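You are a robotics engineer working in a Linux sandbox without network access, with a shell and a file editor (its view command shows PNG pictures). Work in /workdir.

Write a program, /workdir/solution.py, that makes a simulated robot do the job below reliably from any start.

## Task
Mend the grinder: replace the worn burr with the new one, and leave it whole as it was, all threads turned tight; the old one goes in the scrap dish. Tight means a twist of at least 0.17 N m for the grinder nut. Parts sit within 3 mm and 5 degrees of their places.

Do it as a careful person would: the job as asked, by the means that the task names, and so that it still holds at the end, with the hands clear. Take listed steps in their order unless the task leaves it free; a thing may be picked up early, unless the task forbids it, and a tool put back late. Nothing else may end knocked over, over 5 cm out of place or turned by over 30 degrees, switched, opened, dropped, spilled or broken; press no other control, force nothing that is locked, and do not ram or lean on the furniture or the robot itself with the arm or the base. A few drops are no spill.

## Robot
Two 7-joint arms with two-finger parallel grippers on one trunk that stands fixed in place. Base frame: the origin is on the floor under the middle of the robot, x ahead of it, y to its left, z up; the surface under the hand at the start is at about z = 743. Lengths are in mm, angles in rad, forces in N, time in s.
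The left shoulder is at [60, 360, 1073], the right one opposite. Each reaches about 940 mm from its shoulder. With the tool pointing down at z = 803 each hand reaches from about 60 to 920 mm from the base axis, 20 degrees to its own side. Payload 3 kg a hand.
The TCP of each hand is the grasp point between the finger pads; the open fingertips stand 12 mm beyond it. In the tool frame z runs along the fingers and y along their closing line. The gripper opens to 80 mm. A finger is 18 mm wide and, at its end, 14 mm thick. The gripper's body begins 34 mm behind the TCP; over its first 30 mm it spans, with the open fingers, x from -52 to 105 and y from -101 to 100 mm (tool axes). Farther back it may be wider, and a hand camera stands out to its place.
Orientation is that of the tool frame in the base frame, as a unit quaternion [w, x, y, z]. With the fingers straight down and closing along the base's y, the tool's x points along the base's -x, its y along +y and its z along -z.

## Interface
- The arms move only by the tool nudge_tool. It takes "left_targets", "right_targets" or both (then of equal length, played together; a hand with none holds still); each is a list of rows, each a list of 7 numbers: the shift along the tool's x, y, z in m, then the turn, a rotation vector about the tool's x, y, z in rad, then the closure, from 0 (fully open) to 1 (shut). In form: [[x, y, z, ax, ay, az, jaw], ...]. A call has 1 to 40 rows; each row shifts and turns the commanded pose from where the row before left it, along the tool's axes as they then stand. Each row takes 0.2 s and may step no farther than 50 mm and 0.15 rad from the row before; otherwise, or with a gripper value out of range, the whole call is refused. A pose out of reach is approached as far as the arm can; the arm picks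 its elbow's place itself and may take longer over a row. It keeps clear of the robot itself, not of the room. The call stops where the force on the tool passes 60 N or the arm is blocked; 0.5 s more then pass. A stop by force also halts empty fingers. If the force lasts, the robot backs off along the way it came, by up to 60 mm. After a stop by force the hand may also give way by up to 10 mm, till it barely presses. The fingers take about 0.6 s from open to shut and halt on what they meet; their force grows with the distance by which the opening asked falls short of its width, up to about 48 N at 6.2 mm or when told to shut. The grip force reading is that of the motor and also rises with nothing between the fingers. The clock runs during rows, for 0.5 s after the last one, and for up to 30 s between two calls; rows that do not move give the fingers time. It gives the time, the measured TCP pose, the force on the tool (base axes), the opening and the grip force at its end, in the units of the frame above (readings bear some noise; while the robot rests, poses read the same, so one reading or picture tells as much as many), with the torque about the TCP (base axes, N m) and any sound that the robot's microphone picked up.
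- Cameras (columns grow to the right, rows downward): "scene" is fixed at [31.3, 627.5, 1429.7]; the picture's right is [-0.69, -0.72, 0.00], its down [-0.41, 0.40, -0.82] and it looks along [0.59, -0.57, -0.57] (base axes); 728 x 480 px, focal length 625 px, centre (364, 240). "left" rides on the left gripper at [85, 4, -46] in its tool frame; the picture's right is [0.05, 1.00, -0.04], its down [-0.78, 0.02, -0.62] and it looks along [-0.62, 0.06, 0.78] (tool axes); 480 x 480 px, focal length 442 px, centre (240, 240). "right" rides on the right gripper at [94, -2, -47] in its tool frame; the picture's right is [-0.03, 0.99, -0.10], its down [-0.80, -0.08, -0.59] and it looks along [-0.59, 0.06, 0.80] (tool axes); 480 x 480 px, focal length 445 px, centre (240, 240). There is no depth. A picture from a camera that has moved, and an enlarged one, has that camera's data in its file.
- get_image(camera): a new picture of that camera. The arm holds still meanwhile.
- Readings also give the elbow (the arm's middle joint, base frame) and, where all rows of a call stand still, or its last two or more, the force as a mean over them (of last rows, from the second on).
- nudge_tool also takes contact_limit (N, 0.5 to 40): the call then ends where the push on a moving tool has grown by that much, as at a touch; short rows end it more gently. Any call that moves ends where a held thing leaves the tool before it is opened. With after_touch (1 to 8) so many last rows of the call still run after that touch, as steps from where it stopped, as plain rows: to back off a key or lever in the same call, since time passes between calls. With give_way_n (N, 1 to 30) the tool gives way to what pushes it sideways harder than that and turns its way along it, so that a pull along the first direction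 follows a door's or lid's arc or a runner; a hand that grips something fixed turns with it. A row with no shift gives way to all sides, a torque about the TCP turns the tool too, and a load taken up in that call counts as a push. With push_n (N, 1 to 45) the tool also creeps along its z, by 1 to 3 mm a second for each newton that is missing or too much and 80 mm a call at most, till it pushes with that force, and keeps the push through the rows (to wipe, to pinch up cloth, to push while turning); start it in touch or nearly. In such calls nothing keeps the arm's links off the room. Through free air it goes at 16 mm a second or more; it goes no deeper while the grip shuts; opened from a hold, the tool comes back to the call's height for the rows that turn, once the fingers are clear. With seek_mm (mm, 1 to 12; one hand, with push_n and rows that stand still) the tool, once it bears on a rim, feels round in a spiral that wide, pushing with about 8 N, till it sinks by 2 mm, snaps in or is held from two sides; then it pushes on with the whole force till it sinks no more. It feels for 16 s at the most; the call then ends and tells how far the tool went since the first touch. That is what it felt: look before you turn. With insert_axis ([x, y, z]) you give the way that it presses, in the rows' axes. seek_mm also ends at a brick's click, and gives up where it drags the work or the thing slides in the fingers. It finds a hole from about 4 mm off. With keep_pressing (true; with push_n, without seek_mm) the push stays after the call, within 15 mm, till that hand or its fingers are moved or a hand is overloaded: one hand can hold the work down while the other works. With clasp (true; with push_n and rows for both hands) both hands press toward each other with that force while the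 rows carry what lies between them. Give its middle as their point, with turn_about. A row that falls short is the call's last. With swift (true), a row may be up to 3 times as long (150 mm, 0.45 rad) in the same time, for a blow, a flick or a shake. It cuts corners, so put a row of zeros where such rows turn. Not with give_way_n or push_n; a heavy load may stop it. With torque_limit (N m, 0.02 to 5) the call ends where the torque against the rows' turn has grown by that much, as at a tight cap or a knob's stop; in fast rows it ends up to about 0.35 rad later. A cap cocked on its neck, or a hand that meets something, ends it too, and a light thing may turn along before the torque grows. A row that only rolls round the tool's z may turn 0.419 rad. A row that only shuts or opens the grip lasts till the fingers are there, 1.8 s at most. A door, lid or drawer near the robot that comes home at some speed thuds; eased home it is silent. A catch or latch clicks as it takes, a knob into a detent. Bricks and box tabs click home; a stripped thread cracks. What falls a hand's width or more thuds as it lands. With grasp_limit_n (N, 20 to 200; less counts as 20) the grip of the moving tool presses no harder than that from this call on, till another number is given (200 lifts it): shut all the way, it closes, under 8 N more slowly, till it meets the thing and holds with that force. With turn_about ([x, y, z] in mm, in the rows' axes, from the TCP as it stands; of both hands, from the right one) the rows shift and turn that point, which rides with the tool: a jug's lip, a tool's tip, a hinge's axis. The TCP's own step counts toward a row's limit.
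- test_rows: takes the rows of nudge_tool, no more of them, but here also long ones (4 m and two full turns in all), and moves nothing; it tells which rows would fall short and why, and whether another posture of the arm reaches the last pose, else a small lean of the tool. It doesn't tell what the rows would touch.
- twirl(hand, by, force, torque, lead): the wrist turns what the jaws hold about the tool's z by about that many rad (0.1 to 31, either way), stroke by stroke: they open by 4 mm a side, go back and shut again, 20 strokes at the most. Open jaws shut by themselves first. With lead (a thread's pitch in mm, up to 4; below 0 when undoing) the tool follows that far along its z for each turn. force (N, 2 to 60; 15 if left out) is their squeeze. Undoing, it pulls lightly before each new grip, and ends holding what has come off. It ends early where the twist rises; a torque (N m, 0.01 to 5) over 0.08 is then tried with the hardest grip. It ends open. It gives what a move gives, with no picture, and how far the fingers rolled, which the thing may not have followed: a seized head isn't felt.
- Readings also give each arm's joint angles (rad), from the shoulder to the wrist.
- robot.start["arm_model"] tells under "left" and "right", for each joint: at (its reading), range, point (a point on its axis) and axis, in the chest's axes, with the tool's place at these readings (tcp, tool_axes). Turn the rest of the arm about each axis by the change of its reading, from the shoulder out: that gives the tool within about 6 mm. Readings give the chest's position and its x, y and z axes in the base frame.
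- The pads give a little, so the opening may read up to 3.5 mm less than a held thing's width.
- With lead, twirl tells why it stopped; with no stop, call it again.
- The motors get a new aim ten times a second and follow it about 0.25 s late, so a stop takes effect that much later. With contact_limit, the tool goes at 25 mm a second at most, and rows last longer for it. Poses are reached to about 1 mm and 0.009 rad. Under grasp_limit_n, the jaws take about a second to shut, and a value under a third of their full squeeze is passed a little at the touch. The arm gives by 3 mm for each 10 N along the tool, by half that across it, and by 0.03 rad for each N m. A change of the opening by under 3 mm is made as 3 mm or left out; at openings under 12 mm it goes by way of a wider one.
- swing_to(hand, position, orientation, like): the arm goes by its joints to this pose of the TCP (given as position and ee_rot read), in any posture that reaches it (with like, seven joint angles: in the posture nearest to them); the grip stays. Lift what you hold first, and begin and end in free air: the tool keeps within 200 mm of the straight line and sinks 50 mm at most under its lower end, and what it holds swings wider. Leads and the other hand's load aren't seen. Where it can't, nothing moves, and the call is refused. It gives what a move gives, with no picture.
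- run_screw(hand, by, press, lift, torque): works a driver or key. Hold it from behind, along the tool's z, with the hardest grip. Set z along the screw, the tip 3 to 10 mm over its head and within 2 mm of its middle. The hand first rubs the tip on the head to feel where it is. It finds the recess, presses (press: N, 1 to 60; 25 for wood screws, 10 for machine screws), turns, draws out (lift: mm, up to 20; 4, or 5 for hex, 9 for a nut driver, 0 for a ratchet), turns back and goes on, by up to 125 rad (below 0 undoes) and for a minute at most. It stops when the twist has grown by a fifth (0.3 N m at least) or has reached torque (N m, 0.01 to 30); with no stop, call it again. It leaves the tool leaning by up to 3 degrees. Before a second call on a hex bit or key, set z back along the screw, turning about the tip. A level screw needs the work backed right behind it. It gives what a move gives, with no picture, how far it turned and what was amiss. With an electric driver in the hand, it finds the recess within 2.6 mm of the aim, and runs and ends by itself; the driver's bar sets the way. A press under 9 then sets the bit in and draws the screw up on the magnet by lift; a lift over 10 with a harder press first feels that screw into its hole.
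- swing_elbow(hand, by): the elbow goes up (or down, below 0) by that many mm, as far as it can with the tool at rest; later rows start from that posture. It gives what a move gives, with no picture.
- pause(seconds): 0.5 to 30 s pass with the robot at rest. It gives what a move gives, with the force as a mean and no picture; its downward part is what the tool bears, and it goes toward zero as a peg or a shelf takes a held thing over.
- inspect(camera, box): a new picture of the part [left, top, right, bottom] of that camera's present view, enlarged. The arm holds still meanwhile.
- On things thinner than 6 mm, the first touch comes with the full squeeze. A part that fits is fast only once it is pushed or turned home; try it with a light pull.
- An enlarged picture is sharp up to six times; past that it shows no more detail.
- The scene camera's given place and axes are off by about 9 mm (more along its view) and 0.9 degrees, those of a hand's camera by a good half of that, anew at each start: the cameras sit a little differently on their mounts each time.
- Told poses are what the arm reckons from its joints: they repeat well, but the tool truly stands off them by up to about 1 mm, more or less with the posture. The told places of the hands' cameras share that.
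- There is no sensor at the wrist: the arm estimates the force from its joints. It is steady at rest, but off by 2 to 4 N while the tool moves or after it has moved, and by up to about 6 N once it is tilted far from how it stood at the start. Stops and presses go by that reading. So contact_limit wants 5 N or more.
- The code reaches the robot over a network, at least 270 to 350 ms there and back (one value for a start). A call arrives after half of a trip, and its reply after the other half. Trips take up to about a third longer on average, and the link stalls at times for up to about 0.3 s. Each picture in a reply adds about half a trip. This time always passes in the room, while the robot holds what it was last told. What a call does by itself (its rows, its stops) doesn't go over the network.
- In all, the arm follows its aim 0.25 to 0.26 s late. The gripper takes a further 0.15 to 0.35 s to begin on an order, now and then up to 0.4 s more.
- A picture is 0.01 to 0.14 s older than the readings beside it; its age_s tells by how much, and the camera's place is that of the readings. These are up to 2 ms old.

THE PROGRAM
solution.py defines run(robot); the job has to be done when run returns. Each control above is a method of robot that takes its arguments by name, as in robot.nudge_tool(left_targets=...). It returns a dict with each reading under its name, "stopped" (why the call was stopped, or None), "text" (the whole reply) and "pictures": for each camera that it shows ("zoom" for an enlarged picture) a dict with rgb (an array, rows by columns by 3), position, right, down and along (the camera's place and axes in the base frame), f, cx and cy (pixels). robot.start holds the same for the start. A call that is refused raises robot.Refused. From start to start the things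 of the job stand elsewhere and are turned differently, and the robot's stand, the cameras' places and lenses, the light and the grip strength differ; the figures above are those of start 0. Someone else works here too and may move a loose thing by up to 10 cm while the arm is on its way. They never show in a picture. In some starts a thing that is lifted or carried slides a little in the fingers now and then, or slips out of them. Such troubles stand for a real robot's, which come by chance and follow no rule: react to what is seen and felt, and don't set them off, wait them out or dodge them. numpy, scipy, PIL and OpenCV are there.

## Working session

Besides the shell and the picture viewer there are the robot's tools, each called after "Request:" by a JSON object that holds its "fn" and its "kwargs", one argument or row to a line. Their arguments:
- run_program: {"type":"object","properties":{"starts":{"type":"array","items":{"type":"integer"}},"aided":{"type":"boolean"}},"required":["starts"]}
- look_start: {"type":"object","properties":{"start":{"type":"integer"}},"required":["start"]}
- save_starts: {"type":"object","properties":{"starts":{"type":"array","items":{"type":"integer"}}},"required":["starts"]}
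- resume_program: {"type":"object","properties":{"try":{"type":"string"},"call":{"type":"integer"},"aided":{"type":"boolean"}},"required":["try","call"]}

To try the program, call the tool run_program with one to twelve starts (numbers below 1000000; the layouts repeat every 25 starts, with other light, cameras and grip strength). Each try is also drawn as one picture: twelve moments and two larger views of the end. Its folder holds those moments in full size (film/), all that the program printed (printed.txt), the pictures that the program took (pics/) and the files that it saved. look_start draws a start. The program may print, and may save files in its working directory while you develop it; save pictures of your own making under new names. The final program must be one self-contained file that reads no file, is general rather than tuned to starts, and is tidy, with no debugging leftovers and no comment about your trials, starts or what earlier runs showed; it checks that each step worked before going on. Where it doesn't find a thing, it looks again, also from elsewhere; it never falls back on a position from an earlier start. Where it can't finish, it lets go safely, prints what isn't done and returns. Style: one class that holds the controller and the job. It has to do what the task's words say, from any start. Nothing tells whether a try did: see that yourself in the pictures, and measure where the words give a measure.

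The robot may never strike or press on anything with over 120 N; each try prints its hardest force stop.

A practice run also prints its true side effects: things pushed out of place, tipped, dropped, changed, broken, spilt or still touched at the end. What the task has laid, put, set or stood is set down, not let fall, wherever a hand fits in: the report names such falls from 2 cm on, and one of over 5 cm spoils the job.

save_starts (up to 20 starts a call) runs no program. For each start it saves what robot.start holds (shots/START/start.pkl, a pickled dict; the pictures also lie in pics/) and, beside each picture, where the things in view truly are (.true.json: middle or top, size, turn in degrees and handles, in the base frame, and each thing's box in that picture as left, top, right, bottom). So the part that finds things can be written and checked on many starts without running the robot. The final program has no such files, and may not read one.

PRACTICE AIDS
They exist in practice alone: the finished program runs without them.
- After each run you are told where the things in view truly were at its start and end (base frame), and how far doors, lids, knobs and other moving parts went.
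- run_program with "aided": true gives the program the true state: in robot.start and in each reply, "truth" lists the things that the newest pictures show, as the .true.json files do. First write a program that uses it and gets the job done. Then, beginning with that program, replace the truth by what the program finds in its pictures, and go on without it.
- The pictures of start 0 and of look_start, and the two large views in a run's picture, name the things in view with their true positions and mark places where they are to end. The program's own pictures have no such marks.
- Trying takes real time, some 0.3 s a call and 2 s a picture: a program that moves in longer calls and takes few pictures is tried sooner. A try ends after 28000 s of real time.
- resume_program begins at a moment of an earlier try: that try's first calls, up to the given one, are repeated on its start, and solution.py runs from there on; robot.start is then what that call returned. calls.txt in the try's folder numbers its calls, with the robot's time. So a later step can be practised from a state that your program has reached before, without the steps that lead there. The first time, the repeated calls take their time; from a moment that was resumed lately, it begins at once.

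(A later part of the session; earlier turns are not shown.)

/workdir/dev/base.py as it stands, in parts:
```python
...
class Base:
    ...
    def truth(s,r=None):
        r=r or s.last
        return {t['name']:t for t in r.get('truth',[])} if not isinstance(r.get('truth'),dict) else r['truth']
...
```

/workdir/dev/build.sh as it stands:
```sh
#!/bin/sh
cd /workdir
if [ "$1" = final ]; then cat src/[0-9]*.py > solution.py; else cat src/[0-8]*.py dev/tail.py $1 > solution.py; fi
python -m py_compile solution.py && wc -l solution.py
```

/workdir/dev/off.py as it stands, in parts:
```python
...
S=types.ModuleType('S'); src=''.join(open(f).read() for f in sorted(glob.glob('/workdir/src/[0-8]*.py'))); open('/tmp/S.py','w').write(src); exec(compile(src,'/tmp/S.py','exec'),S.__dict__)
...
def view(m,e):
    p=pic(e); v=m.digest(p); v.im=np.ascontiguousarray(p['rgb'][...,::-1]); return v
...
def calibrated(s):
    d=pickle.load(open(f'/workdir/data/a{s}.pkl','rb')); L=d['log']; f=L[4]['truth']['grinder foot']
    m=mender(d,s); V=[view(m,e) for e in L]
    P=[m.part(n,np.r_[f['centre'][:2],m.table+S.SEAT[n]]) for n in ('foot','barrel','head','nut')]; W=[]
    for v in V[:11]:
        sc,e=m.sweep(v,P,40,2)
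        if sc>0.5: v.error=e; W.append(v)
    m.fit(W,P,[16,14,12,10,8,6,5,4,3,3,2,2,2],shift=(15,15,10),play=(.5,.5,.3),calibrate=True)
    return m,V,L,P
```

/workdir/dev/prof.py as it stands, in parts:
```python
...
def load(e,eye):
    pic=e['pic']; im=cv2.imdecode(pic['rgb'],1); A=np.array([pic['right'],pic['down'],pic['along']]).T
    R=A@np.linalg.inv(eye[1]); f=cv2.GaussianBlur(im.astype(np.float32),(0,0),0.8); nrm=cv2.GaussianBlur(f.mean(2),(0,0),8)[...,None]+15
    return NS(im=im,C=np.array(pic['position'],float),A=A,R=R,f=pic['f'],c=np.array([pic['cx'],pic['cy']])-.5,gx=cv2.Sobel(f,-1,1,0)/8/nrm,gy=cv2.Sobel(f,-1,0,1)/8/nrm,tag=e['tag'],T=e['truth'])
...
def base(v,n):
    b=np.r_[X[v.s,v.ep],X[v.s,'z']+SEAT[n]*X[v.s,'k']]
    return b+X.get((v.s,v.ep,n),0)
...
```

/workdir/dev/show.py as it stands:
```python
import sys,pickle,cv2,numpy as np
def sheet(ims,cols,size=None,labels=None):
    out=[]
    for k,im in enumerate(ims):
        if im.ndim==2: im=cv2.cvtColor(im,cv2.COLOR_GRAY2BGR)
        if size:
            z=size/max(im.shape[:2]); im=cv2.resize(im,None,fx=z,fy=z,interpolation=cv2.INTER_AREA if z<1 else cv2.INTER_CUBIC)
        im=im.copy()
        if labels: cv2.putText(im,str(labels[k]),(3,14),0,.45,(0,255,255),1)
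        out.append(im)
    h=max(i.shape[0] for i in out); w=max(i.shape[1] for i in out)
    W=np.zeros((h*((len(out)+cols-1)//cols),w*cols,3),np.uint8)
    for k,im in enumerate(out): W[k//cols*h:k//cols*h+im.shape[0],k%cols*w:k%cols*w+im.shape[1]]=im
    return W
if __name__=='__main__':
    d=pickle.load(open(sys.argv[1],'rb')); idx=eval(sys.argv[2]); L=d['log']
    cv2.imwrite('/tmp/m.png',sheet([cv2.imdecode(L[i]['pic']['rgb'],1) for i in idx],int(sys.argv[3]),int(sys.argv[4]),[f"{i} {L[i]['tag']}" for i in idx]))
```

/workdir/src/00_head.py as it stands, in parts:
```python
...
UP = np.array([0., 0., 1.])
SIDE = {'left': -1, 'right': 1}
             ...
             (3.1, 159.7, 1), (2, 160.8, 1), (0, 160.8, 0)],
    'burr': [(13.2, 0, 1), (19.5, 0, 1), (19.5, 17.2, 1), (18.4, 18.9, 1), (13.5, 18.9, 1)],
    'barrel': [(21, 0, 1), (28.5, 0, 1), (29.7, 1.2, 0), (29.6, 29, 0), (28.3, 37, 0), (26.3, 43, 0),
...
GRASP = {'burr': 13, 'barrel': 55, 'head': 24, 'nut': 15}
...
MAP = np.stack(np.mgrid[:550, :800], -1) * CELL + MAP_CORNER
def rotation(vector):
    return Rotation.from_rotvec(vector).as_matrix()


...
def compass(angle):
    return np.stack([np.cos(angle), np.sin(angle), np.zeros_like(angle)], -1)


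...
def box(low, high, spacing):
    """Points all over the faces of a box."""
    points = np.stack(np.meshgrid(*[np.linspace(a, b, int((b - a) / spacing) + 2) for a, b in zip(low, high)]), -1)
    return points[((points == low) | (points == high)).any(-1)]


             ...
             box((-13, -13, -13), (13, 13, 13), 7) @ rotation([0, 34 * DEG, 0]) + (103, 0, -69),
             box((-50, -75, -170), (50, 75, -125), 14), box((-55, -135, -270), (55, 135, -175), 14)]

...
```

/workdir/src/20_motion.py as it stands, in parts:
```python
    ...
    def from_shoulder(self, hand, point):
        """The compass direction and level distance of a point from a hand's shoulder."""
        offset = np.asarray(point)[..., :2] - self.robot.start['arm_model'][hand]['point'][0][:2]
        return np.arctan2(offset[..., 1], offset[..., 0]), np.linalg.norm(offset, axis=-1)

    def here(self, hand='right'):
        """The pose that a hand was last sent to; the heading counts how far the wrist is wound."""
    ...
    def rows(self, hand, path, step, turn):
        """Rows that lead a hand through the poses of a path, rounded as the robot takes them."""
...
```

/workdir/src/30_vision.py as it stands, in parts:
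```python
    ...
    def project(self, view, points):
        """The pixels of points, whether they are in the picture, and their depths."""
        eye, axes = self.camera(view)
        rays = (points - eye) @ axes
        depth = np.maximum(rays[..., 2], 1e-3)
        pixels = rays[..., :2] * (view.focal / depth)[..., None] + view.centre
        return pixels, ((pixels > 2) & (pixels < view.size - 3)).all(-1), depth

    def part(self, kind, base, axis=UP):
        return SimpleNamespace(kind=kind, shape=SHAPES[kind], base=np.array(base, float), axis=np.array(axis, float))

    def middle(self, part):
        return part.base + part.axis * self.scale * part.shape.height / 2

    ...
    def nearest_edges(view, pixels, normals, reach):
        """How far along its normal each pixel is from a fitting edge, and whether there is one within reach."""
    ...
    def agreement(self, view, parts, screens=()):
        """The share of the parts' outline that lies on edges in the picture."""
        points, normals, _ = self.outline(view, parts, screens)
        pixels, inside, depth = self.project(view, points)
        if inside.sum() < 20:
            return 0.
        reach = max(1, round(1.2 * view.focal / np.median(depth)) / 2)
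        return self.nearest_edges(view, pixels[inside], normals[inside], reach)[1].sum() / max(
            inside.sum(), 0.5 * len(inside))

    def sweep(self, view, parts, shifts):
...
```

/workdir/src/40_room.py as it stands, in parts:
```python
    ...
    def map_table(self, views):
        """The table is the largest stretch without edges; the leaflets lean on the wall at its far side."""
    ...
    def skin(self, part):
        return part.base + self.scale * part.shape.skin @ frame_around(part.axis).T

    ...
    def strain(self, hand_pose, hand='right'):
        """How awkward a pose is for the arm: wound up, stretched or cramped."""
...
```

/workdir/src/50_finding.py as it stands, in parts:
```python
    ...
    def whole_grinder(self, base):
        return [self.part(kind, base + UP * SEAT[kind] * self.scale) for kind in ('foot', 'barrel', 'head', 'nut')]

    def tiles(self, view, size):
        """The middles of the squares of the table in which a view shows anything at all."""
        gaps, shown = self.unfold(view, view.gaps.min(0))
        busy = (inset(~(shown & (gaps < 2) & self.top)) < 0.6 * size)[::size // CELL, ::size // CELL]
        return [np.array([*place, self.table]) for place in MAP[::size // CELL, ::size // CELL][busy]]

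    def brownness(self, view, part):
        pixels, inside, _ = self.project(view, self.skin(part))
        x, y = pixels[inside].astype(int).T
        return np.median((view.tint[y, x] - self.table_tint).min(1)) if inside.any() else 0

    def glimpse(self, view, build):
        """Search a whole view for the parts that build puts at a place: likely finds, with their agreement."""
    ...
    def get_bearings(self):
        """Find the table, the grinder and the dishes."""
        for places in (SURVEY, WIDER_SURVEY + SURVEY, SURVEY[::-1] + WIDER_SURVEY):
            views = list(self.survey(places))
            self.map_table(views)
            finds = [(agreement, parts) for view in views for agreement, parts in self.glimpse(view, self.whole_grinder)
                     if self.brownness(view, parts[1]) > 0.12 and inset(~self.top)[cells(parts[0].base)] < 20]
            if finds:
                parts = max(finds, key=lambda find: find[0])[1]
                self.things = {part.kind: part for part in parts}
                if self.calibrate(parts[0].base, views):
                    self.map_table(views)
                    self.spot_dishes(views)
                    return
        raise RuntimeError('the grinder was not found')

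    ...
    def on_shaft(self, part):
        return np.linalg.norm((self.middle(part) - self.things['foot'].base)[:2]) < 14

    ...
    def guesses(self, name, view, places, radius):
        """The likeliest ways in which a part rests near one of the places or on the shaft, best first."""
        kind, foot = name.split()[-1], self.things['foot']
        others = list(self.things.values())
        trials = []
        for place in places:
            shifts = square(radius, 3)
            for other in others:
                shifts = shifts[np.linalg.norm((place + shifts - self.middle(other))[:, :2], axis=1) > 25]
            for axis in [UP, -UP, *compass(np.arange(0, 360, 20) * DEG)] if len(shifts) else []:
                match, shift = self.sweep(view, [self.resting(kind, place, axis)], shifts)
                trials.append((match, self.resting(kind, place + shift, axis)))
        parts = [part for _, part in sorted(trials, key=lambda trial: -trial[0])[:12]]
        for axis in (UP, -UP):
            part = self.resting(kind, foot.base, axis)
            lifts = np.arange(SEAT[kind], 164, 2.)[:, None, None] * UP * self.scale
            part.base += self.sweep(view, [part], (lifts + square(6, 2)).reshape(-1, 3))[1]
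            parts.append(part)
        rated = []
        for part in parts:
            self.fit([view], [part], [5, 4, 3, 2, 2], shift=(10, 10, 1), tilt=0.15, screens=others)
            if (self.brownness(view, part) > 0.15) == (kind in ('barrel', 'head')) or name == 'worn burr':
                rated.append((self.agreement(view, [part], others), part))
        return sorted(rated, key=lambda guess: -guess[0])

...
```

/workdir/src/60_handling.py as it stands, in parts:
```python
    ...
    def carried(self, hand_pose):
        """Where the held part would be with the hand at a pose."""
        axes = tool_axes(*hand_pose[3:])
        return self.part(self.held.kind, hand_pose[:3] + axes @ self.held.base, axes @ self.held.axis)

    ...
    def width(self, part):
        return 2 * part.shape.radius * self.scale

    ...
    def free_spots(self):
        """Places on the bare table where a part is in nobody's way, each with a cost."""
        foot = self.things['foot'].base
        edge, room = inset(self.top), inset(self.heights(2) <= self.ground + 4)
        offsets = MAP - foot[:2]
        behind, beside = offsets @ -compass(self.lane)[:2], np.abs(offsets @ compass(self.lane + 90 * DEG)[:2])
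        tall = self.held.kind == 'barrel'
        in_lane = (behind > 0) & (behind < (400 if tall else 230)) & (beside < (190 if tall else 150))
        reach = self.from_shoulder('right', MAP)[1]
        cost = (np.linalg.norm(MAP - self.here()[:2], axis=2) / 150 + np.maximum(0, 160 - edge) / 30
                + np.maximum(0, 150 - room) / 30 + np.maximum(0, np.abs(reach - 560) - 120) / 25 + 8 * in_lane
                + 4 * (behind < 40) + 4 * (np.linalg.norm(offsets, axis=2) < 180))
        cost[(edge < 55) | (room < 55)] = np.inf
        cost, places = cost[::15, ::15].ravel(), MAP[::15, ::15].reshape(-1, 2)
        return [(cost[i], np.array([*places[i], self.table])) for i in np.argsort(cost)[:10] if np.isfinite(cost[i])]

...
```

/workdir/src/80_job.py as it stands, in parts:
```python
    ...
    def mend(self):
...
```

```bash
cd /workdir && cat > dev/fake.py <<'EOF'
"""planner smoke test: ideal robot, no pictures"""
import sys,json; sys.path.insert(0,'/workdir/dev')
from off import *
from scipy.spatial.transform import Rotation
DEG=S.DEG;UP=S.UP
class Fake:
    class Refused(Exception): pass
    def __init__(s,st):
        s.start=st; s.s={k:v for k,v in st.items() if k!='pictures'}; s.s['text']=''; s.s['stopped']=None; s.P={}
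        for h in ('left','right'):
            w,x,y,z=st[h+'_ee_rot']; s.P[h]=[np.array(st[h+'_position'],float),Rotation.from_quat([x,y,z,w]).as_matrix(),np.pi*S.SIDE[h]]
    def test_rows(s,**k):
        assert len(list(k.values())[0])<=40,len(list(k.values())[0]); return dict(text='ok')
    def pause(s,**k): return s.s
    def nudge_tool(s,**k):
        h='left' if 'left_targets' in k else 'right'; rows=k[h+'_targets']; p,R,hd=s.P[h]; assert 1<=len(rows)<=40; json.dumps(k)
        for r in rows:
            assert np.linalg.norm(r[:3])<=.05 and np.linalg.norm(r[3:6])<=(.419 if r[3]==r[4]==0 else .15) and 0<=r[6]<=1,r
            p=p+R@r[:3]*1000; R=R@S.rotation(r[3:6]); a=np.arctan2(R[0,1],-R[1,1]); hd+=(a-hd+np.pi)%(2*np.pi)-np.pi
        s.P[h]=[p,R,hd]; q=Rotation.from_matrix(R).as_quat(); b=np.arctan2(p[1]+360*S.SIDE[h],p[0]-60)
        s.s=dict(s.s); s.s.update({h+'_position':p,h+'_ee_rot':[q[3],*q[:3]],h+'_joint angles':[0]*6+[np.pi-S.SIDE[h]*(hd-b)],'time_s':s.s['time_s']+.2*len(rows)+.85})
        m=s.m; near=min(m.things.values(),key=lambda t:np.linalg.norm(t.base+t.axis*S.GRASP.get(t.kind,999)-p),default=None)
        s.s[h+'_opening']=max(80*(1-rows[-1][6]),m.held.width if m.held and h=='right' else m.width(near) if near else 0)
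        s.s['right_ft_torque']=[0,0,-.5*('torque_limit' in k)]
        return s.s
class M(S.GrinderMender):
    def look(s): return types.SimpleNamespace()
    def spot(s,*a,**k): return True
    def agreement(s,*a): return 1
    def spot_dishes(s,v): return list(s.dishes)
    def hunt(s,name): s.things[name]=s.truth.pop(name); del s.lost[name]
    def rel(s,g): return f"h{(g[3]-s.from_shoulder('right',g)[0])/DEG:.0f} d{g[4]/DEG:.0f} z{g[2]-s.table:.0f} s{s.strain(g):.1f}"
    def close_on(s,name,g): s.out.append(f"P {name[:4]} "+s.rel(g)); super().close_on(name,g)
    def let_go(s,part):
        if not s.on_shaft(part): s.out.append(f"R {(part.base-s.things['foot'].base)[:2].astype(int)} "+s.rel(s.here())+f" t{np.degrees(np.arccos(s.carried(s.here()).axis[2].clip(-1,1))):.0f}")
        super().let_go(part)
    def get_bearings(s): pass
def world(n):
    T={}
    for f in glob.glob(f'/workdir/shots/{n}/pics/*.true.json')+glob.glob(f'/workdir/shots/{n+25}/pics/*.true.json'):
        for t in json.load(open(f))['things']: T[t['name']]=t
    r=Fake(pickle.load(open(f'/workdir/shots/{n}/start.pkl','rb'))); m=r.m=M(r); f=T['grinder foot']; m.out=[]
    m.table=f['foot_top_z'][0]; m.scale=f['size'][2]/161; G=np.r_[f['centre'][:2],m.table]
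    m.things={p.kind:p for p in m.whole_grinder(G)}; m.things['worn burr']=m.part('burr',G+UP*21*m.scale)
    m.truth={'new burr':m.part('burr',np.r_[T['burr']['centre'][:2],m.table+4])}
    T.setdefault('scrap dish',dict(centre=G+[110,110,0],size=[98,103],yaw=0))
    for k in ('scrap dish','spares dish'): m.dishes[k]=types.SimpleNamespace(middle=np.r_[T[k]['centre'][:2],m.table],half=np.array(T[k]['size'][:2])/2+2,angle=T[k]['yaw']*DEG)
    L=T.get('grinder leaflet') or T.get('box leaflet') or dict(yaw=-90,centre=[max(800,G[0]+120,T['scrap dish']['centre'][0]+90)+100,0],size=[0,200])
    nn=S.compass((L['yaw']+90)*DEG)[:2]; beyond=S.MAP@nn-(nn@L['centre'][:2]-L['size'][1]/2)
    m.ground=np.clip(1.5*beyond,0,290).astype(np.float32); m.top=(beyond<5)&(beyond>-490)&(S.MAP[...,1]<280)&(S.MAP[...,1]>-700)
    return m
if __name__=='__main__':
    for n in eval(sys.argv[1]):
        m=world(n); t=time.time(); m.mend(); print(n,m.things['foot'].base[:2],f"sim {m.state['time_s']:.0f} cpu {time.time()-t:.0f}",' | '.join(m.out))
EOF
timeout 550 python dev/fake.py "[0,6,13,14]"
```

```text
Traceback (most recent call last):
  File "/workdir/dev/fake.py", line 54, in <module>
    m=world(n); t=time.time(); m.mend(); print(n,m.things['foot'].base[:2],f"sim {m.state['time_s']:.0f} cpu {time.time()-t:.0f}",' | '.join(m.out))
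                               ~~~~~~^^
  File "/tmp/S.py", line 1237, in mend
    self.persist(step, name)
    ~~~~~~~~~~~~^^^^^^^^^^^^
  File "/tmp/S.py", line 1226, in persist
    raise RuntimeError('it did not work in several tries')
RuntimeError: it did not work in several tries
```

```bash
cd /workdir && sed -i 's/sc,e=m.sweep(v,P,40,2)/sc,e=m.sweep(v,P,S.square(40,2))/' dev/off.py && cat > /tmp/t.py <<'EOF'
import sys; sys.path.insert(0,'/workdir/dev')
from off import *
ims=[]
for s in (0,13,17):
    m,V,L,P=calibrated(s); m.table=P[0].base[2]; m.map_table(V[:4]); m.spot_dishes(V[:4])
    print(s,[(round(a,2),round(m.brownness(v,p[1]),2)) for v in V[:4] for a,p in m.glimpse(v,m.whole_grinder)[:2]])
    for name,tn,idx in (('new burr','burr',[2,37]),('barrel','grinder barrel',[39]),('worn burr','worn burr',[35,40]),('head','grinder head',[39]),('nut','grinder nut',[2,39])):
        for i in idx:
            T=L[i]['truth']; m.things={'foot':m.part('foot',np.r_[T['grinder foot']['centre'][:2],m.table])}
            if i==2: m.things={p.kind:p for p in P}
            t=time.time(); tiles=m.tiles(V[i],90); g=m.guesses(name,V[i],tiles,48)
            print('  ',name,i,len(tiles),f'{time.time()-t:.1f}s',' | '.join(f"{a:.2f} {(m.middle(p)-T[tn]['centre']).round().astype(int)} {p.axis[2]:.1f} b{m.brownness(V[i],p):.2f}" for a,p in g[:4]))
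EOF
python /tmp/t.py | sed 's/np.float[0-9]*//g'
```

```text
Traceback (most recent call last):
  File "/tmp/t.py", line 5, in <module>
    m,V,L,P=calibrated(s); m.table=P[0].base[2]; m.map_table(V[:4]); m.spot_dishes(V[:4])
            ~~~~~~~~~~^^^
  File "/workdir/dev/off.py", line 30, in calibrated
    sc,e=m.sweep(v,P,S.square(40,2))
         ~~~~~~~^^^^^^^^^^^^^^^^^^^^
  File "/tmp/S.py", line 385, in sweep
    slack = 1.5 + step * view.focal / depth
                  ^^^^
NameError: name 'step' is not defined
```

```bash
cd /workdir && sed -i 's/slack = 1.5 + step \* view.focal/slack = 1.5 + 3 * view.focal/' src/30_vision.py && sed -i "s/-.5\*('torque_limit' in k)/-.5*('torque_limit' in k and p[2]<m.table+152*m.scale+15)/" dev/fake.py && (timeout 550 python dev/fake.py "[0,6,13,14]" > /tmp/o1 2>&1 &) ; python /tmp/t.py | sed 's/np.float[0-9]*//g'; sleep 20; cat /tmp/o1
```

```text
0 [((0.26), (0.02)), ((0.26), (0.01)), ((0.16), (-0.07)), ((0.14), (-0.07)), ((0.56), (0.23)), ((0.32), (0.24)), ((0.22), (0.02)), ((0.24), (0.02))]
   new burr 2 25 4.0s 0.96 [1 1 0] -1.0 b-0.02 | 0.85 [1 2 0] 1.0 b-0.02 | 0.59 [-41  11  10] 0.0 b-0.24 | 0.54 [-134 -193    6] 0.0 b-0.04
   new burr 37 12 2.1s 0.92 [0 1 0] -1.0 b-0.02 | 0.87 [0 1 0] 1.0 b-0.02 | 0.52 [-41 -16  10] 0.0 b-0.32 | 0.50 [-40 -14  10] 0.0 b-0.32
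   barrel 39 23 4.3s 0.81 [1 1 0] 1.0 b0.28 | 0.61 [1 1 0] -1.0 b0.28 | 0.35 [ 10  13 -17] -0.0 b0.29 | 0.34 [ 13  11 -17] -0.0 b0.29
   worn burr 35 23 3.7s 0.96 [-10 145 -16] -1.0 b-0.02 | 0.84 [-10 146 -16] 1.0 b-0.02 | 0.76 [-1  0  4] 1.0 b0.12 | 0.72 [-1 -1  4] -1.0 b0.12
   worn burr 40 29 4.4s 0.96 [ -9 146 -16] -1.0 b-0.02 | 0.85 [ -9 146 -16] 1.0 b-0.02 | 0.77 [ 0 -1  4] -1.0 b0.13 | 0.77 [1 1 0] 1.0 b0.13
   head 39 23 3.5s 0.75 [2 0 0] 1.0 b0.23 | 0.71 [-6  0  8] -0.0 b0.21 | 0.66 [-5  0  8] -0.0 b0.22 | 0.62 [-165  157    0] 1.0 b0.28
   nut 2 25 3.4s 0.74 [ 0 -2  6] 1.0 b0.04 | 0.66 [0 1 8] -1.0 b0.04 | 0.63 [ -11  148 -141] -0.0 b-0.06 | 0.63 [ -11  148 -141] -0.0 b-0.06
   nut 39 23 3.0s 0.48 [-53 379 -34] 0.1 b0.03 | 0.41 [ 36   3 -42] -1.0 b0.03 | 0.40 [-56 375 -34] 0.1 b0.03 | 0.00 [-168  323  107] 1.0 b0.00
13 [((0.18), (0.08)), ((0.22), (0.35)), ((0.78), (0.26)), ((0.79), (0.26)), ((0.76), (0.23)), ((0.75), (0.23)), ((0.15), (0.06)), ((0.18), (0.05))]
   new burr 2 24 3.6s 0.97 [0 2 0] -1.0 b-0.04 | 0.82 [0 2 0] 1.0 b-0.04 | 0.66 [-47 -55   6] -0.0 b-0.01 | 0.60 [-48 -55   6] 0.0 b-0.01
   new burr 37 13 1.9s 0.93 [-1  1  1] -1.0 b-0.03 | 0.86 [0 2 1] 1.0 b-0.03 | 0.66 [ -1 -63   6] 0.1 b-0.03 | 0.57 [-69  13   6] -0.0 b-0.03
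   barrel 39 29 4.8s 0.78 [1 1 0] 1.0 b0.28 | 0.78 [1 1 0] 1.0 b0.28 | 0.55 [1 1 0] -1.0 b0.28 | 0.55 [1 1 0] -1.0 b0.28
   worn burr 35 20 3.1s 0.97 [ 26 170 -17] -1.0 b-0.02 | 0.87 [ 26 171 -17] 1.0 b-0.02 | 0.81 [-1  1  4] -1.0 b0.13 | 0.77 [-1  1  4] 1.0 b0.13
   worn burr 40 33 4.8s 0.98 [ 27 170 -17] -1.0 b-0.02 | 0.86 [1 2 0] -1.0 b0.12 | 0.84 [ 27 171 -17] 1.0 b-0.02 | 0.83 [-1  1  4] 1.0 b0.12
   head 39 29 4.4s 0.81 [3 0 0] 1.0 b0.27 | 0.78 [3 1 0] 1.0 b0.27 | 0.65 [-3  3  7] 0.0 b0.25 | 0.65 [-3  3  7] 0.0 b0.25
   nut 2 24 3.5s 0.76 [0 1 0] 1.0 b-0.01 | 0.59 [  37  162 -147] -1.0 b-0.29 | 0.53 [ -22   22 -147] 0.0 b-0.02 | 0.53 [ 159  -36 -143] 0.0 b0.00
   nut 39 29 4.1s 0.57 [-305  257  -39] 0.0 b0.05 | 0.52 [-307  227  -39] 0.0 b0.04 | 0.51 [ 50 -14 -43] 1.0 b0.02 | 0.49 [ 46 -13 -43] -1.0 b0.03
17 [((0.51), (0.23)), ((0.31), (0.18)), ((0.7), (0.25)), ((0.33), (0.25)), ((0.43), (-0.34)), ((0.22), (-0.22)), ((0.29), (0.08)), ((0.2), (0.59))]
   new burr 2 17 2.7s 0.99 [0 0 0] -1.0 b-0.00 | 0.99 [0 0 0] -1.0 b-0.00 | 0.85 [0 0 0] 1.0 b-0.00 | 0.85 [0 0 0] 1.0 b-0.00
   new burr 37 11 1.9s 0.94 [-1  0  0] -1.0 b-0.00 | 0.94 [-1  0  0] -1.0 b-0.00 | 0.85 [0 0 0] 1.0 b0.00 | 0.85 [0 0 0] 1.0 b0.00
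   barrel 39 15 2.8s 0.74 [ 0  0 -1] 1.0 b0.28 | 0.52 [ 0  0 -1] -1.0 b0.29 | 0.44 [ 16  16 -18] 0.0 b0.20 | 0.26 [ 11  16 -18] -0.0 b0.19
   worn burr 35 14 2.4s 0.86 [-1  0  2] -1.0 b0.13 | 0.79 [-1  0  2] 1.0 b0.13 | 0.74 [ 45  17 -11] -0.0 b-0.01 | 0.71 [ 42  16 -11] -0.0 b-0.01
   worn burr 40 20 3.2s 0.84 [-3  0  5] -1.0 b0.12 | 0.81 [-3  0  5] 1.0 b0.12 | 0.61 [-30 203 -11] 0.0 b-0.01 | 0.47 [-10  25 -11] -0.1 b0.02
   head 39 15 2.4s 0.75 [0 0 0] 1.0 b0.26 | 0.65 [-6  4  7] -0.1 b0.25 | 0.65 [-3  4  7] -0.1 b0.28 | 0.64 [-6  4  7] 0.0 b0.25
   nut 2 17 2.5s 0.53 [-145  199 -142] -0.0 b-0.01 | 0.52 [   4  111 -138] -0.0 b-0.01 | 0.49 [-142  199 -142] -0.0 b-0.01 | 0.47 [-143  243 -142] -1.0 b-0.21
   nut 39 15 2.1s 0.59 [ 36 -17 -41] 1.0 b0.03 | 0.52 [119 203 -37] -0.0 b0.03 | 0.51 [103 192 -37] 0.1 b0.03 | 0.46 [ 33 -18 -37] 0.0 b0.03
0 [401.  62.] sim 410 cpu 6 P nut h166 d90 z164 s0.2 | R [  89 -222] h190 d90 z14 s0.2 t0 | P head h180 d90 z130 s0.0 | R [ 239 -132] h190 d90 z21 s0.2 t0 | P barr h60 d10 z74 s0.0 | R [ 178 -371] h70 d10 z52 s0.2 t0 | P worn h45 d22 z39 s0.2 | R [148  70] h50 d32 z24 s0.2 t10 | P new  h245 d50 z21 s2.8 | P barr h60 d10 z54 s0.0 | P head h180 d90 z23 s0.0 | P nut h180 d90 z15 s0.0
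6 [764. -15.] sim 413 cpu 5 P nut h220 d90 z161 s3.4 | R [ -93 -234] h190 d90 z14 s0.2 t0 | P head h180 d90 z127 s2.7 | R [-243 -205] h190 d90 z21 s0.2 t0 | P barr h45 d10 z73 s0.2 | R [ -63 -414] h70 d10 z51 s0.2 t0 | P worn h30 d22 z36 s0.5 | R [-148  -17] h70 d32 z21 s0.2 t10 | P new  h60 d26 z28 s0.0 | P barr h60 d10 z53 s0.0 | P head h180 d90 z23 s0.0 | P nut h180 d90 z14 s0.0
13 [ 347. -161.] sim 404 cpu 5 P nut h162 d90 z165 s1.4 | R [ 202 -149] h190 d90 z14 s0.2 t0 | P head h180 d90 z131 s1.3 | R [293   1] h190 d90 z22 s0.2 t0 | P barr h75 d10 z75 s0.2 | R [ 292 -299] h70 d10 z52 s0.2 t0 | P worn h90 d22 z36 s0.5 | R [110 109] h70 d38 z27 s0.1 t16 | P new  h165 d38 z25 s1.6 | P barr h60 d10 z54 s0.0 | P head h180 d90 z24 s0.0 | P nut h180 d90 z15 s0.0
14 [713. -97.] sim 411 cpu 5 P nut h217 d90 z162 s0.6 | R [-193 -153] h190 d90 z14 s0.2 t0 | P head h180 d90 z128 s0.0 | R [ -42 -242] h190 d90 z21 s0.2 t0 | P barr h60 d10 z73 s0.0 | R [ -42 -423] h70 d10 z51 s0.2 t0 | P worn h45 d22 z37 s0.2 | R [-14 231] h30 d27 z24 s0.5 t5 | P new  h110 d50 z21 s0.3 | P barr h60 d10 z53 s0.0 | P head h180 d90 z23 s0.0 | P nut h180 d90 z14 s0.0
```

```bash
cd /workdir && cat > /tmp/t2.py <<'EOF'
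import sys; sys.path.insert(0,'/workdir/dev')
from off import *
ims=[]
for s in (0,13,17):
    m,V,L,P=calibrated(s)
    for tn in ('burr','worn burr'):
        c=[]
        for i,(v,e) in enumerate(zip(V,L)):
            if e['cam']!='right' or tn not in e['truth'] or (tn=='worn burr' and i<33): continue
            uv,ins,d=m.project(v,np.array(e['truth'][tn]['centre']))
            if (uv>30).all() and (uv<450).all(): c.append((d/v.focal,i,uv))
        for k,i,uv in sorted(c,key=lambda x:x[0])[:3 if tn=='burr' else 2]:
            z=300*k/55; im=cv2.warpAffine(V[i].im,np.array([[z,0,150-z*uv[0]],[0,z,150-z*uv[1]]]),(300,300),flags=cv2.INTER_CUBIC); ims.append(np.clip(im*(1. if tn=='burr' else 1.7),0,255).astype(np.uint8))
cv2.imwrite('/tmp/m.png',sheet(ims,5))
EOF
python /tmp/t2.py
```

```text
(no output)
```

View /tmp/m.png

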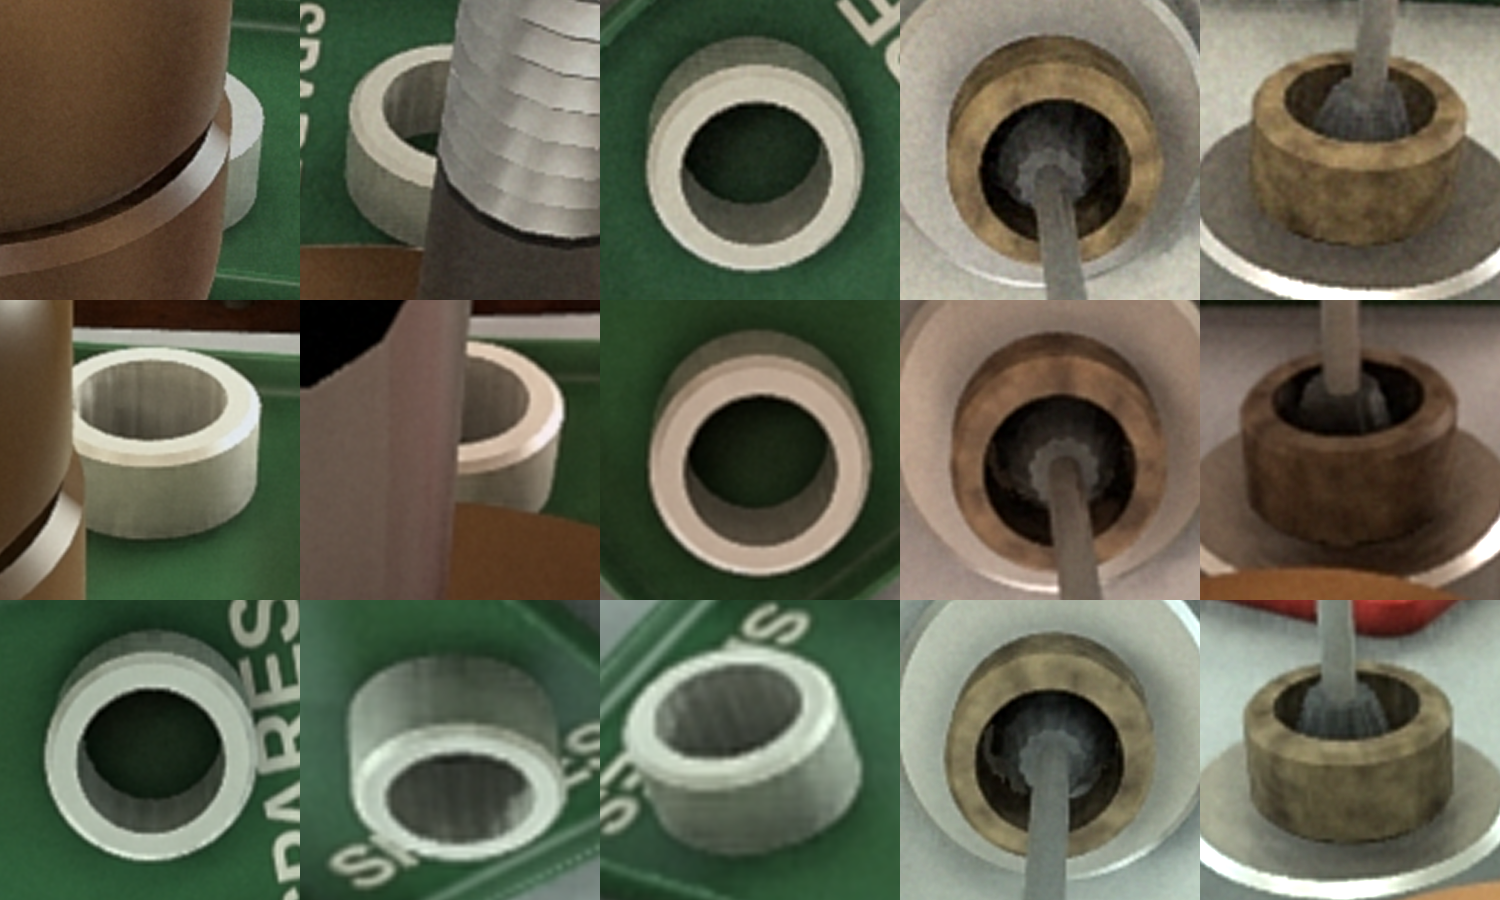

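```bash
cd /workdir && python - <<'EOF'
def sub(p,a,b):
    s=open(p).read(); assert a in s,(p,a); open(p,'w').write(s.replace(a,b))
open('dev/sub.py','w').write('''def sub(p,a,b):
    import glob
    p=glob.glob(f'/workdir/src/{p}*.py')[0] if isinstance(p,str) and p[:2].isdigit() else p
    s=open(p).read(); assert s.count(a)==1,(p,s.count(a),a); open(p,'w').write(s.replace(a,b))
def method(name,new):
    """replace a whole method of the class (with decorator) by new text"""
    import glob,re
    for p in glob.glob('/workdir/src/*.py'):
        s=open(p).read(); m=re.search(r'^(    @staticmethod\\n)?    def '+name+r'\\(.*?(?=^    def |^    @|^    # ---|\\Z)',s,re.S|re.M)
        if m: open(p,'w').write(s[:m.start()]+(new.strip('\\n')+'\\n\\n' if new.strip() else '')+s[m.end():]); return
    raise KeyError(name)
''')
import sys; sys.path.insert(0,'dev'); from sub import *
sub('00',"(18.4, 18.9, 1)","(18, 18.9, 0)")
sub('00',"box((-50, -75, -170), (50, 75, -125), 14), box((-55, -135, -270), (55, 135, -175), 14)]","box((-48, -70, -170), (70, 70, -125), 12), box((-50, -50, -290), (50, 50, -175), 12),\n             box((0, -120, -260), (130, 120, -160), 14)]")
sub('30',"""        return self.nearest_edges(view, pixels[inside], normals[inside], reach)[1].sum() / max(
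            inside.sum(), 0.5 * len(inside))
""","""        misses, found = self.nearest_edges(view, pixels[inside], normals[inside], reach)
        return (1 - 0.3 * np.abs(misses[found]) / reach).sum() / max(inside.sum(), 0.5 * len(inside))
""")
method('brownness','''
    def tint_of(self, view, part):
        pixels, inside, _ = self.project(view, self.skin(part))
        x, y = pixels[inside].astype(int).T
        return np.median(view.tint[y, x], 0) - self.table_tint if inside.any() else np.full(2, np.inf)

    def has_colour(self, view, name, part):
        low, high = TINTS[name]
        tint = self.tint_of(view, part)
        return low < tint.min() and tint.max() < high
''')
sub('50',"self.brownness(view, parts[1]) > 0.12","self.has_colour(view, 'barrel', parts[1])")
sub('50',"if (self.brownness(view, part) > 0.15) == (kind in ('barrel', 'head')) or name == 'worn burr':","if self.has_colour(view, name, part):")
sub('00',"PITCH =","""# Bounds on how much redder than green, and greener than blue, a part is than the table (as logarithms).
TINTS = {'barrel': (0.13, 0.9), 'head': (0.13, 0.9), 'worn burr': (0.04, 0.5), 'new burr': (-0.13, 0.13),
         'nut': (-0.13, 0.13)}
PITCH =""")
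sub('60',"(190 if tall else 150)","(170 if tall else 150)")
sub('60',"np.maximum(0, 160 - edge) / 30","np.maximum(0, 140 - edge) / 30")
sub('60',"np.maximum(0, 150 - room) / 30","np.maximum(0, 115 - room) / 30")
EOF
sed -i 's/round(m.brownness(v,p\[1\]),2)/m.tint_of(v,p[1])/; s/b{m.brownness(V\[i\],p):.2f}/{m.tint_of(V[i],p)}/; s/g\[:4\]/g[:3]/; s/whole_grinder)\[:2\]/whole_grinder)[:1]/' /tmp/t.py;  (timeout 550 python dev/fake.py "[0,6,13,14]" > /tmp/o1 2>&1 &) ; python /tmp/t.py | sed 's/np.float[0-9]*//g; s/, dtype=float32//g; s/array//g'; cat /tmp/o1
```

```text
0 [((0.22), ([0.02, 0.03])), ((0.13), ([ 0.74, -0.07])), ((0.46), ([0.24, 0.25])), ((0.17), ([0.02, 0.04]))]
   new burr 2 25 3.6s 0.89 [1 2 0] 1.0 [-0.02  0.04] | 0.88 [1 1 0] -1.0 [-0.02  0.05] | 0.36 [1 9 0] -1.0 [-0.03  0.03]
   new burr 37 12 1.8s 0.90 [0 1 0] 1.0 [-0.02  0.03] | 0.83 [0 1 0] -1.0 [-0.02  0.03] | 0.35 [-2  7  0] 1.0 [-0.03  0.06]
   barrel 39 23 3.6s 0.74 [1 1 0] 1.0 [0.28 0.32] | 0.53 [1 1 0] -1.0 [0.29 0.32] | 0.29 [ 10  13 -17] -0.0 [0.29 0.33]
   worn burr 35 23 3.3s 0.70 [-1  0  4] 1.0 [0.12 0.21] | 0.66 [-1 -1  4] -1.0 [0.12 0.21]
   worn burr 40 29 4.1s 0.74 [0 0 4] 1.0 [0.13 0.2 ] | 0.71 [ 0 -1  4] -1.0 [0.13 0.2 ] | 0.43 [  26 -169  -20] -1.0 [0.21 0.2 ]
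   head 39 23 3.2s 0.65 [2 0 0] 1.0 [0.23 0.28] | 0.62 [-6  0  8] -0.0 [0.21 0.26] | 0.57 [-5  0  8] -0.0 [0.22 0.26]
   nut 2 25 3.2s 0.66 [ 0 -2  6] 1.0 [0.05 0.05] | 0.59 [0 1 8] -1.0 [0.05 0.05] | 0.57 [ -11  148 -141] -0.0 [-0.06  0.09]
   nut 39 23 2.9s 0.44 [-53 379 -34] 0.1 [0.04 0.04] | 0.37 [-56 375 -34] 0.1 [0.04 0.04] | 0.36 [ 36   3 -42] -1.0 [0.04 0.03]
13 [((0.15), ([1.19, 0.08])), ((0.67), ([0.26, 0.37])), ((0.65), ([0.23, 0.34])), ((0.12), ([0.87, 0.06]))]
   new burr 2 24 3.7s 0.90 [0 2 0] -1.0 [-0.04  0.06] | 0.87 [0 2 0] 1.0 [-0.04  0.06] | 0.57 [-40 -56   6] -0.0 [-0.01  0.01]
   new burr 37 13 1.9s 0.87 [0 2 1] 1.0 [-0.03  0.07] | 0.83 [-1  1  1] -1.0 [-0.03  0.08] | 0.65 [ -1 -63   6] 0.1 [-0.03  0.01]
   barrel 39 29 4.6s 0.71 [1 1 0] 1.0 [0.28 0.41] | 0.71 [1 1 0] 1.0 [0.28 0.41] | 0.50 [1 1 0] -1.0 [0.28 0.42]
   worn burr 35 20 3.0s 0.83 [0 2 0] 1.0 [0.14 0.18] | 0.73 [-1  1  4] -1.0 [0.13 0.18]
   worn burr 40 33 4.7s 0.77 [-1  1  4] 1.0 [0.12 0.16] | 0.77 [1 2 0] -1.0 [0.12 0.16]
   head 39 29 4.0s 0.73 [3 0 0] 1.0 [0.27 0.41] | 0.70 [3 1 0] 1.0 [0.27 0.41] | 0.54 [-3  3  7] 0.0 [0.25 0.36]
   nut 2 24 3.5s 0.70 [0 1 0] 1.0 [-0.01  0.06] | 0.47 [ -22   22 -147] 0.0 [-0.01  0.03] | 0.34 [ -22   22 -147] 0.0 [-0.01  0.05]
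   nut 39 29 4.1s 0.44 [ 50 -14 -43] 1.0 [0.02 0.12] | 0.41 [ 46 -13 -43] -1.0 [0.03 0.13] | 0.37 [ 49 -16 -43] 1.0 [0.02 0.12]
17 [((0.42), ([0.25, 0.24])), ((0.58), ([0.27, 0.27])), ((0.35), ([-0.34,  0.3 ])), ((0.25), ([1.09, 0.08]))]
   new burr 2 17 2.4s 0.89 [0 0 0] -1.0 [-0.    0.04] | 0.89 [0 0 0] -1.0 [-0.    0.04] | 0.85 [0 0 0] 1.0 [-0.    0.04]
   new burr 37 11 1.6s 0.86 [0 0 0] 1.0 [0.   0.04] | 0.86 [0 0 0] 1.0 [0.   0.04] | 0.81 [-1  0  0] -1.0 [-0.    0.04]
   barrel 39 15 2.4s 0.66 [ 0  0 -1] 1.0 [0.31 0.28] | 0.43 [ 0  0 -1] -1.0 [0.31 0.29] | 0.38 [ 16  16 -18] 0.0 [0.25 0.2 ]
   worn burr 35 14 2.0s 0.81 [-1  0  2] 1.0 [0.13 0.19] | 0.76 [-1  0  2] -1.0 [0.13 0.19]
   worn burr 40 20 2.6s 0.77 [-1  0  2] 1.0 [0.13 0.18] | 0.75 [-3  0  5] -1.0 [0.13 0.18] | 0.40 [-24 175  -7] 0.0 [0.49 0.05]
   head 39 15 2.1s 0.64 [0 0 0] 1.0 [0.26 0.32] | 0.56 [-6  4  7] -0.1 [0.25 0.3 ] | 0.56 [-6  4  7] 0.0 [0.25 0.3 ]
   nut 2 17 2.1s 0.47 [-145  199 -142] -0.0 [-0.01  0.  ] | 0.40 [-142  199 -142] -0.0 [-0.01  0.  ] | 0.40 [-204  262 -142] 0.0 [-0.02 -0.01]
   nut 39 15 1.9s 0.50 [ 36 -17 -41] 1.0 [0.03 0.06] | 0.48 [103 192 -37] 0.1 [0.03 0.05] | 0.43 [119 203 -37] -0.0 [0.03 0.04]
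0 [401.  62.] sim 400 cpu 6 P nut h166 d90 z164 s0.2 | R [ 208 -101] h190 d90 z14 s0.2 t0 | P head h180 d90 z130 s0.0 | R [  88 -221] h190 d90 z21 s0.2 t0 | P barr h60 d10 z74 s0.0 | R [ 269 -221] h70 d10 z52 s0.2 t0 | P worn h45 d22 z39 s0.2 | R [147  69] h50 d32 z24 s0.2 t10 | P new  h245 d50 z21 s2.8 | P barr h60 d10 z54 s0.0 | P head h180 d90 z23 s0.0 | P nut h180 d90 z15 s0.0
6 [764. -15.] sim 412 cpu 5 P nut h220 d90 z161 s3.4 | R [ -63 -234] h190 d90 z14 s0.2 t0 | P head h180 d90 z127 s2.7 | R [-184 -205] h190 d90 z21 s0.2 t0 | P barr h45 d10 z73 s0.2 | R [-124 -385] h70 d10 z51 s0.2 t0 | P worn h30 d22 z36 s0.5 | R [-149  -17] h70 d32 z21 s0.2 t10 | P new  h60 d26 z28 s0.0 | P barr h60 d10 z53 s0.0 | P head h180 d90 z23 s0.0 | P nut h180 d90 z14 s0.0
13 [ 347. -161.] sim 402 cpu 5 P nut h162 d90 z165 s1.4 | R [202 -88] h190 d90 z14 s0.2 t0 | P head h180 d90 z131 s1.3 | R [292  31] h190 d90 z22 s0.2 t0 | P barr h75 d10 z75 s0.2 | R [ 232 -208] h70 d10 z52 s0.2 t0 | P worn h90 d22 z36 s0.5 | R [110 110] h70 d38 z26 s0.1 t16 | P new  h165 d38 z25 s1.6 | P barr h60 d10 z54 s0.0 | P head h180 d90 z24 s0.0 | P nut h180 d90 z15 s0.0
14 [713. -97.] sim 405 cpu 5 P nut h217 d90 z162 s0.6 | R [-192 -122] h190 d90 z14 s0.2 t0 | P head h180 d90 z128 s0.0 | R [ -42 -243] h190 d90 z21 s0.2 t0 | P barr h60 d10 z73 s0.0 | R [-222 -243] h70 d10 z51 s0.2 t0 | P worn h45 d22 z37 s0.2 | R [-14 231] h30 d32 z23 s0.5 t10 | P new  h110 d50 z21 s0.3 | P barr h60 d10 z53 s0.0 | P head h180 d90 z23 s0.0 | P nut h180 d90 z14 s0.0
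```

```bash
cd /workdir && dev/build.sh
```

```text
1309 solution.py
```

Request:
{"fn": "run_program", "kwargs": {
  "starts": [0,6,13,14],
  "aided": true
}}

```text
start 0: the program ran to its end; ended at 668 s after 308 calls; force stops 0; side effects: none; picture: runs/023_start0/film.png
truly, at the start (base frame, mm): grinder foot middle [401.0, 61.0, 821.0], turned -144.0 degrees; burr middle [390.0, 204.0, 756.0], turned -31.0 degrees; grinder barrel middle [401.0, 61.0, 810.0], turned -144.0 degrees; grinder head middle [401.0, 61.0, 870.0], turned -144.0 degrees; grinder nut middle [401.0, 62.0, 899.0], turned -78.0 degrees; mill scrap top [549.0, 132.0, 747.0], turned -172.0 degrees; box leaflet middle [923.0, -259.0, 880.0], turned -80.0 degrees; scrap dish middle [549.0, 132.0, 749.0], turned -172.0 degrees; spares dish middle [388.0, 219.0, 749.0], turned -82.0 degrees; grinder leaflet middle [848.0, 169.0, 880.0], turned -80.0 degrees
truly, at the end (base frame, mm): grinder foot middle [426.0, 79.0, 821.0], turned -114.0 degrees; grinder barrel middle [426.0, 78.0, 809.0], turned -92.0 degrees; grinder head middle [426.0, 78.0, 870.0], turned -96.0 degrees; grinder nut middle [426.0, 79.0, 898.0], turned -149.0 degrees; worn burr middle [549.0, 131.0, 756.0], turned 157.0 degrees; mill scrap top [549.0, 132.0, 747.0], turned -172.0 degrees; spares dish middle [388.0, 219.0, 749.0], turned -82.0 degrees; scrap dish middle [549.0, 132.0, 749.0], turned -172.0 degrees
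solution.py:126: RuntimeWarning: overflow encountered in multiply
  return CELL * cv2.distanceTransform(mask.astype(np.uint8), cv2.DIST_L2, 5)

start 6: the program ran to its end; ended at 695 s after 319 calls; force stops 0; side effects: none; picture: runs/023_start6/film.png
truly, at the start (base frame, mm): grinder foot middle [764.0, -15.0, 821.0], turned -74.0 degrees; burr middle [457.0, 2.0, 757.0], turned 104.0 degrees; grinder barrel middle [764.0, -15.0, 809.0], turned -74.0 degrees; grinder head middle [764.0, -15.0, 869.0], turned -74.0 degrees; grinder nut middle [764.0, -15.0, 897.0], turned -74.0 degrees; mill scrap top [615.0, -33.0, 748.0], turned -75.0 degrees; scrap dish middle [615.0, -33.0, 750.0], turned -75.0 degrees; grinder leaflet middle [946.0, -40.0, 881.0], turned -89.0 degrees; spares dish middle [455.0, 27.0, 750.0], turned -130.0 degrees
truly, at the end (base frame, mm): grinder foot middle [758.0, -21.0, 821.0], turned -77.0 degrees; grinder barrel middle [757.0, -20.0, 809.0], turned -62.0 degrees; grinder head middle [758.0, -20.0, 869.0], turned -63.0 degrees; grinder nut middle [758.0, -21.0, 896.0], turned -72.0 degrees; worn burr middle [616.0, -36.0, 757.0], turned -50.0 degrees; mill scrap top [615.0, -33.0, 748.0], turned -75.0 degrees; grinder leaflet middle [946.0, -40.0, 881.0], turned -89.0 degrees; scrap dish middle [615.0, -33.0, 750.0], turned -75.0 degrees; spares dish middle [456.0, 27.0, 750.0], turned -130.0 degrees
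solution.py:126: RuntimeWarning: overflow encountered in multiply
  return CELL * cv2.distanceTransform(mask.astype(np.uint8), cv2.DIST_L2, 5)

start 13: the program ran to its end; ended at 606 s after 288 calls; force stops 0; side effects: none; picture: runs/023_start13/film.png
truly, at the start (base frame, mm): grinder foot middle [347.0, -161.0, 828.0], turned -85.0 degrees; burr middle [385.0, 0.0, 761.0], turned 37.0 degrees; grinder barrel middle [347.0, -161.0, 816.0], turned -85.0 degrees; grinder head middle [347.0, -161.0, 877.0], turned -85.0 degrees; grinder nut middle [347.0, -161.0, 906.0], turned -85.0 degrees; mill scrap top [520.0, -149.0, 752.0], turned -133.0 degrees; spares dish middle [372.0, -8.0, 754.0], turned -98.0 degrees
truly, at the end (base frame, mm): grinder foot middle [349.0, -163.0, 828.0], turned -88.0 degrees; burr middle [350.0, -164.0, 778.0], turned -31.0 degrees; grinder barrel middle [350.0, -163.0, 816.0], turned -49.0 degrees; grinder head middle [349.0, -164.0, 877.0], turned -75.0 degrees; grinder nut middle [349.0, -163.0, 906.0], turned -57.0 degrees; worn burr middle [523.0, -148.0, 761.0], turned 6.0 degrees; mill scrap top [520.0, -149.0, 752.0], turned -133.0 degrees; spares dish middle [372.0, -8.0, 754.0], turned -98.0 degrees; scrap dish middle [520.0, -149.0, 754.0], turned -133.0 degrees
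solution.py:126: RuntimeWarning: overflow encountered in multiply
  return CELL * cv2.distanceTransform(mask.astype(np.uint8), cv2.DIST_L2, 5)

start 14: the program ran to its end; ended at 922 s after 449 calls; force stops 0; side effects: none; picture: runs/023_start14/film.png
truly, at the start (base frame, mm): grinder foot middle [713.0, -97.0, 811.0], turned -3.0 degrees; burr middle [525.0, -7.0, 746.0], turned -18.0 degrees; grinder barrel middle [713.0, -97.0, 799.0], turned -3.0 degrees; grinder head middle [713.0, -97.0, 859.0], turned -3.0 degrees; grinder nut middle [713.0, -97.0, 887.0], turned -3.0 degrees; mill scrap top [699.0, 134.0, 737.0], turned -19.0 degrees; scrap dish middle [699.0, 134.0, 739.0], turned -19.0 degrees; spares dish middle [544.0, -27.0, 739.0], turned -36.0 degrees
truly, at the end (base frame, mm): grinder foot middle [725.0, -89.0, 811.0], turned 10.0 degrees; burr middle [724.0, -89.0, 762.0], turned 130.0 degrees; grinder barrel middle [723.0, -89.0, 799.0], turned 15.0 degrees; grinder head middle [724.0, -89.0, 859.0], turned 15.0 degrees; grinder nut middle [725.0, -89.0, 887.0], turned 14.0 degrees; worn burr middle [699.0, 133.0, 746.0], turned -20.0 degrees; mill scrap top [699.0, 134.0, 737.0], turned -19.0 degrees; spares dish middle [544.0, -27.0, 739.0], turned -36.0 degrees; scrap dish middle [699.0, 134.0, 739.0], turned -19.0 degrees; grinder leaflet middle [949.0, 191.0, 866.0], turned -49.0 degrees
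solution.py:126: RuntimeWarning: overflow encountered in multiply
  return CELL * cv2.distanceTransform(mask.astype(np.uint8), cv2.DIST_L2, 5)
Trying again: the barrel is not where it was.
Trying again: the grinder is not where it was.
```

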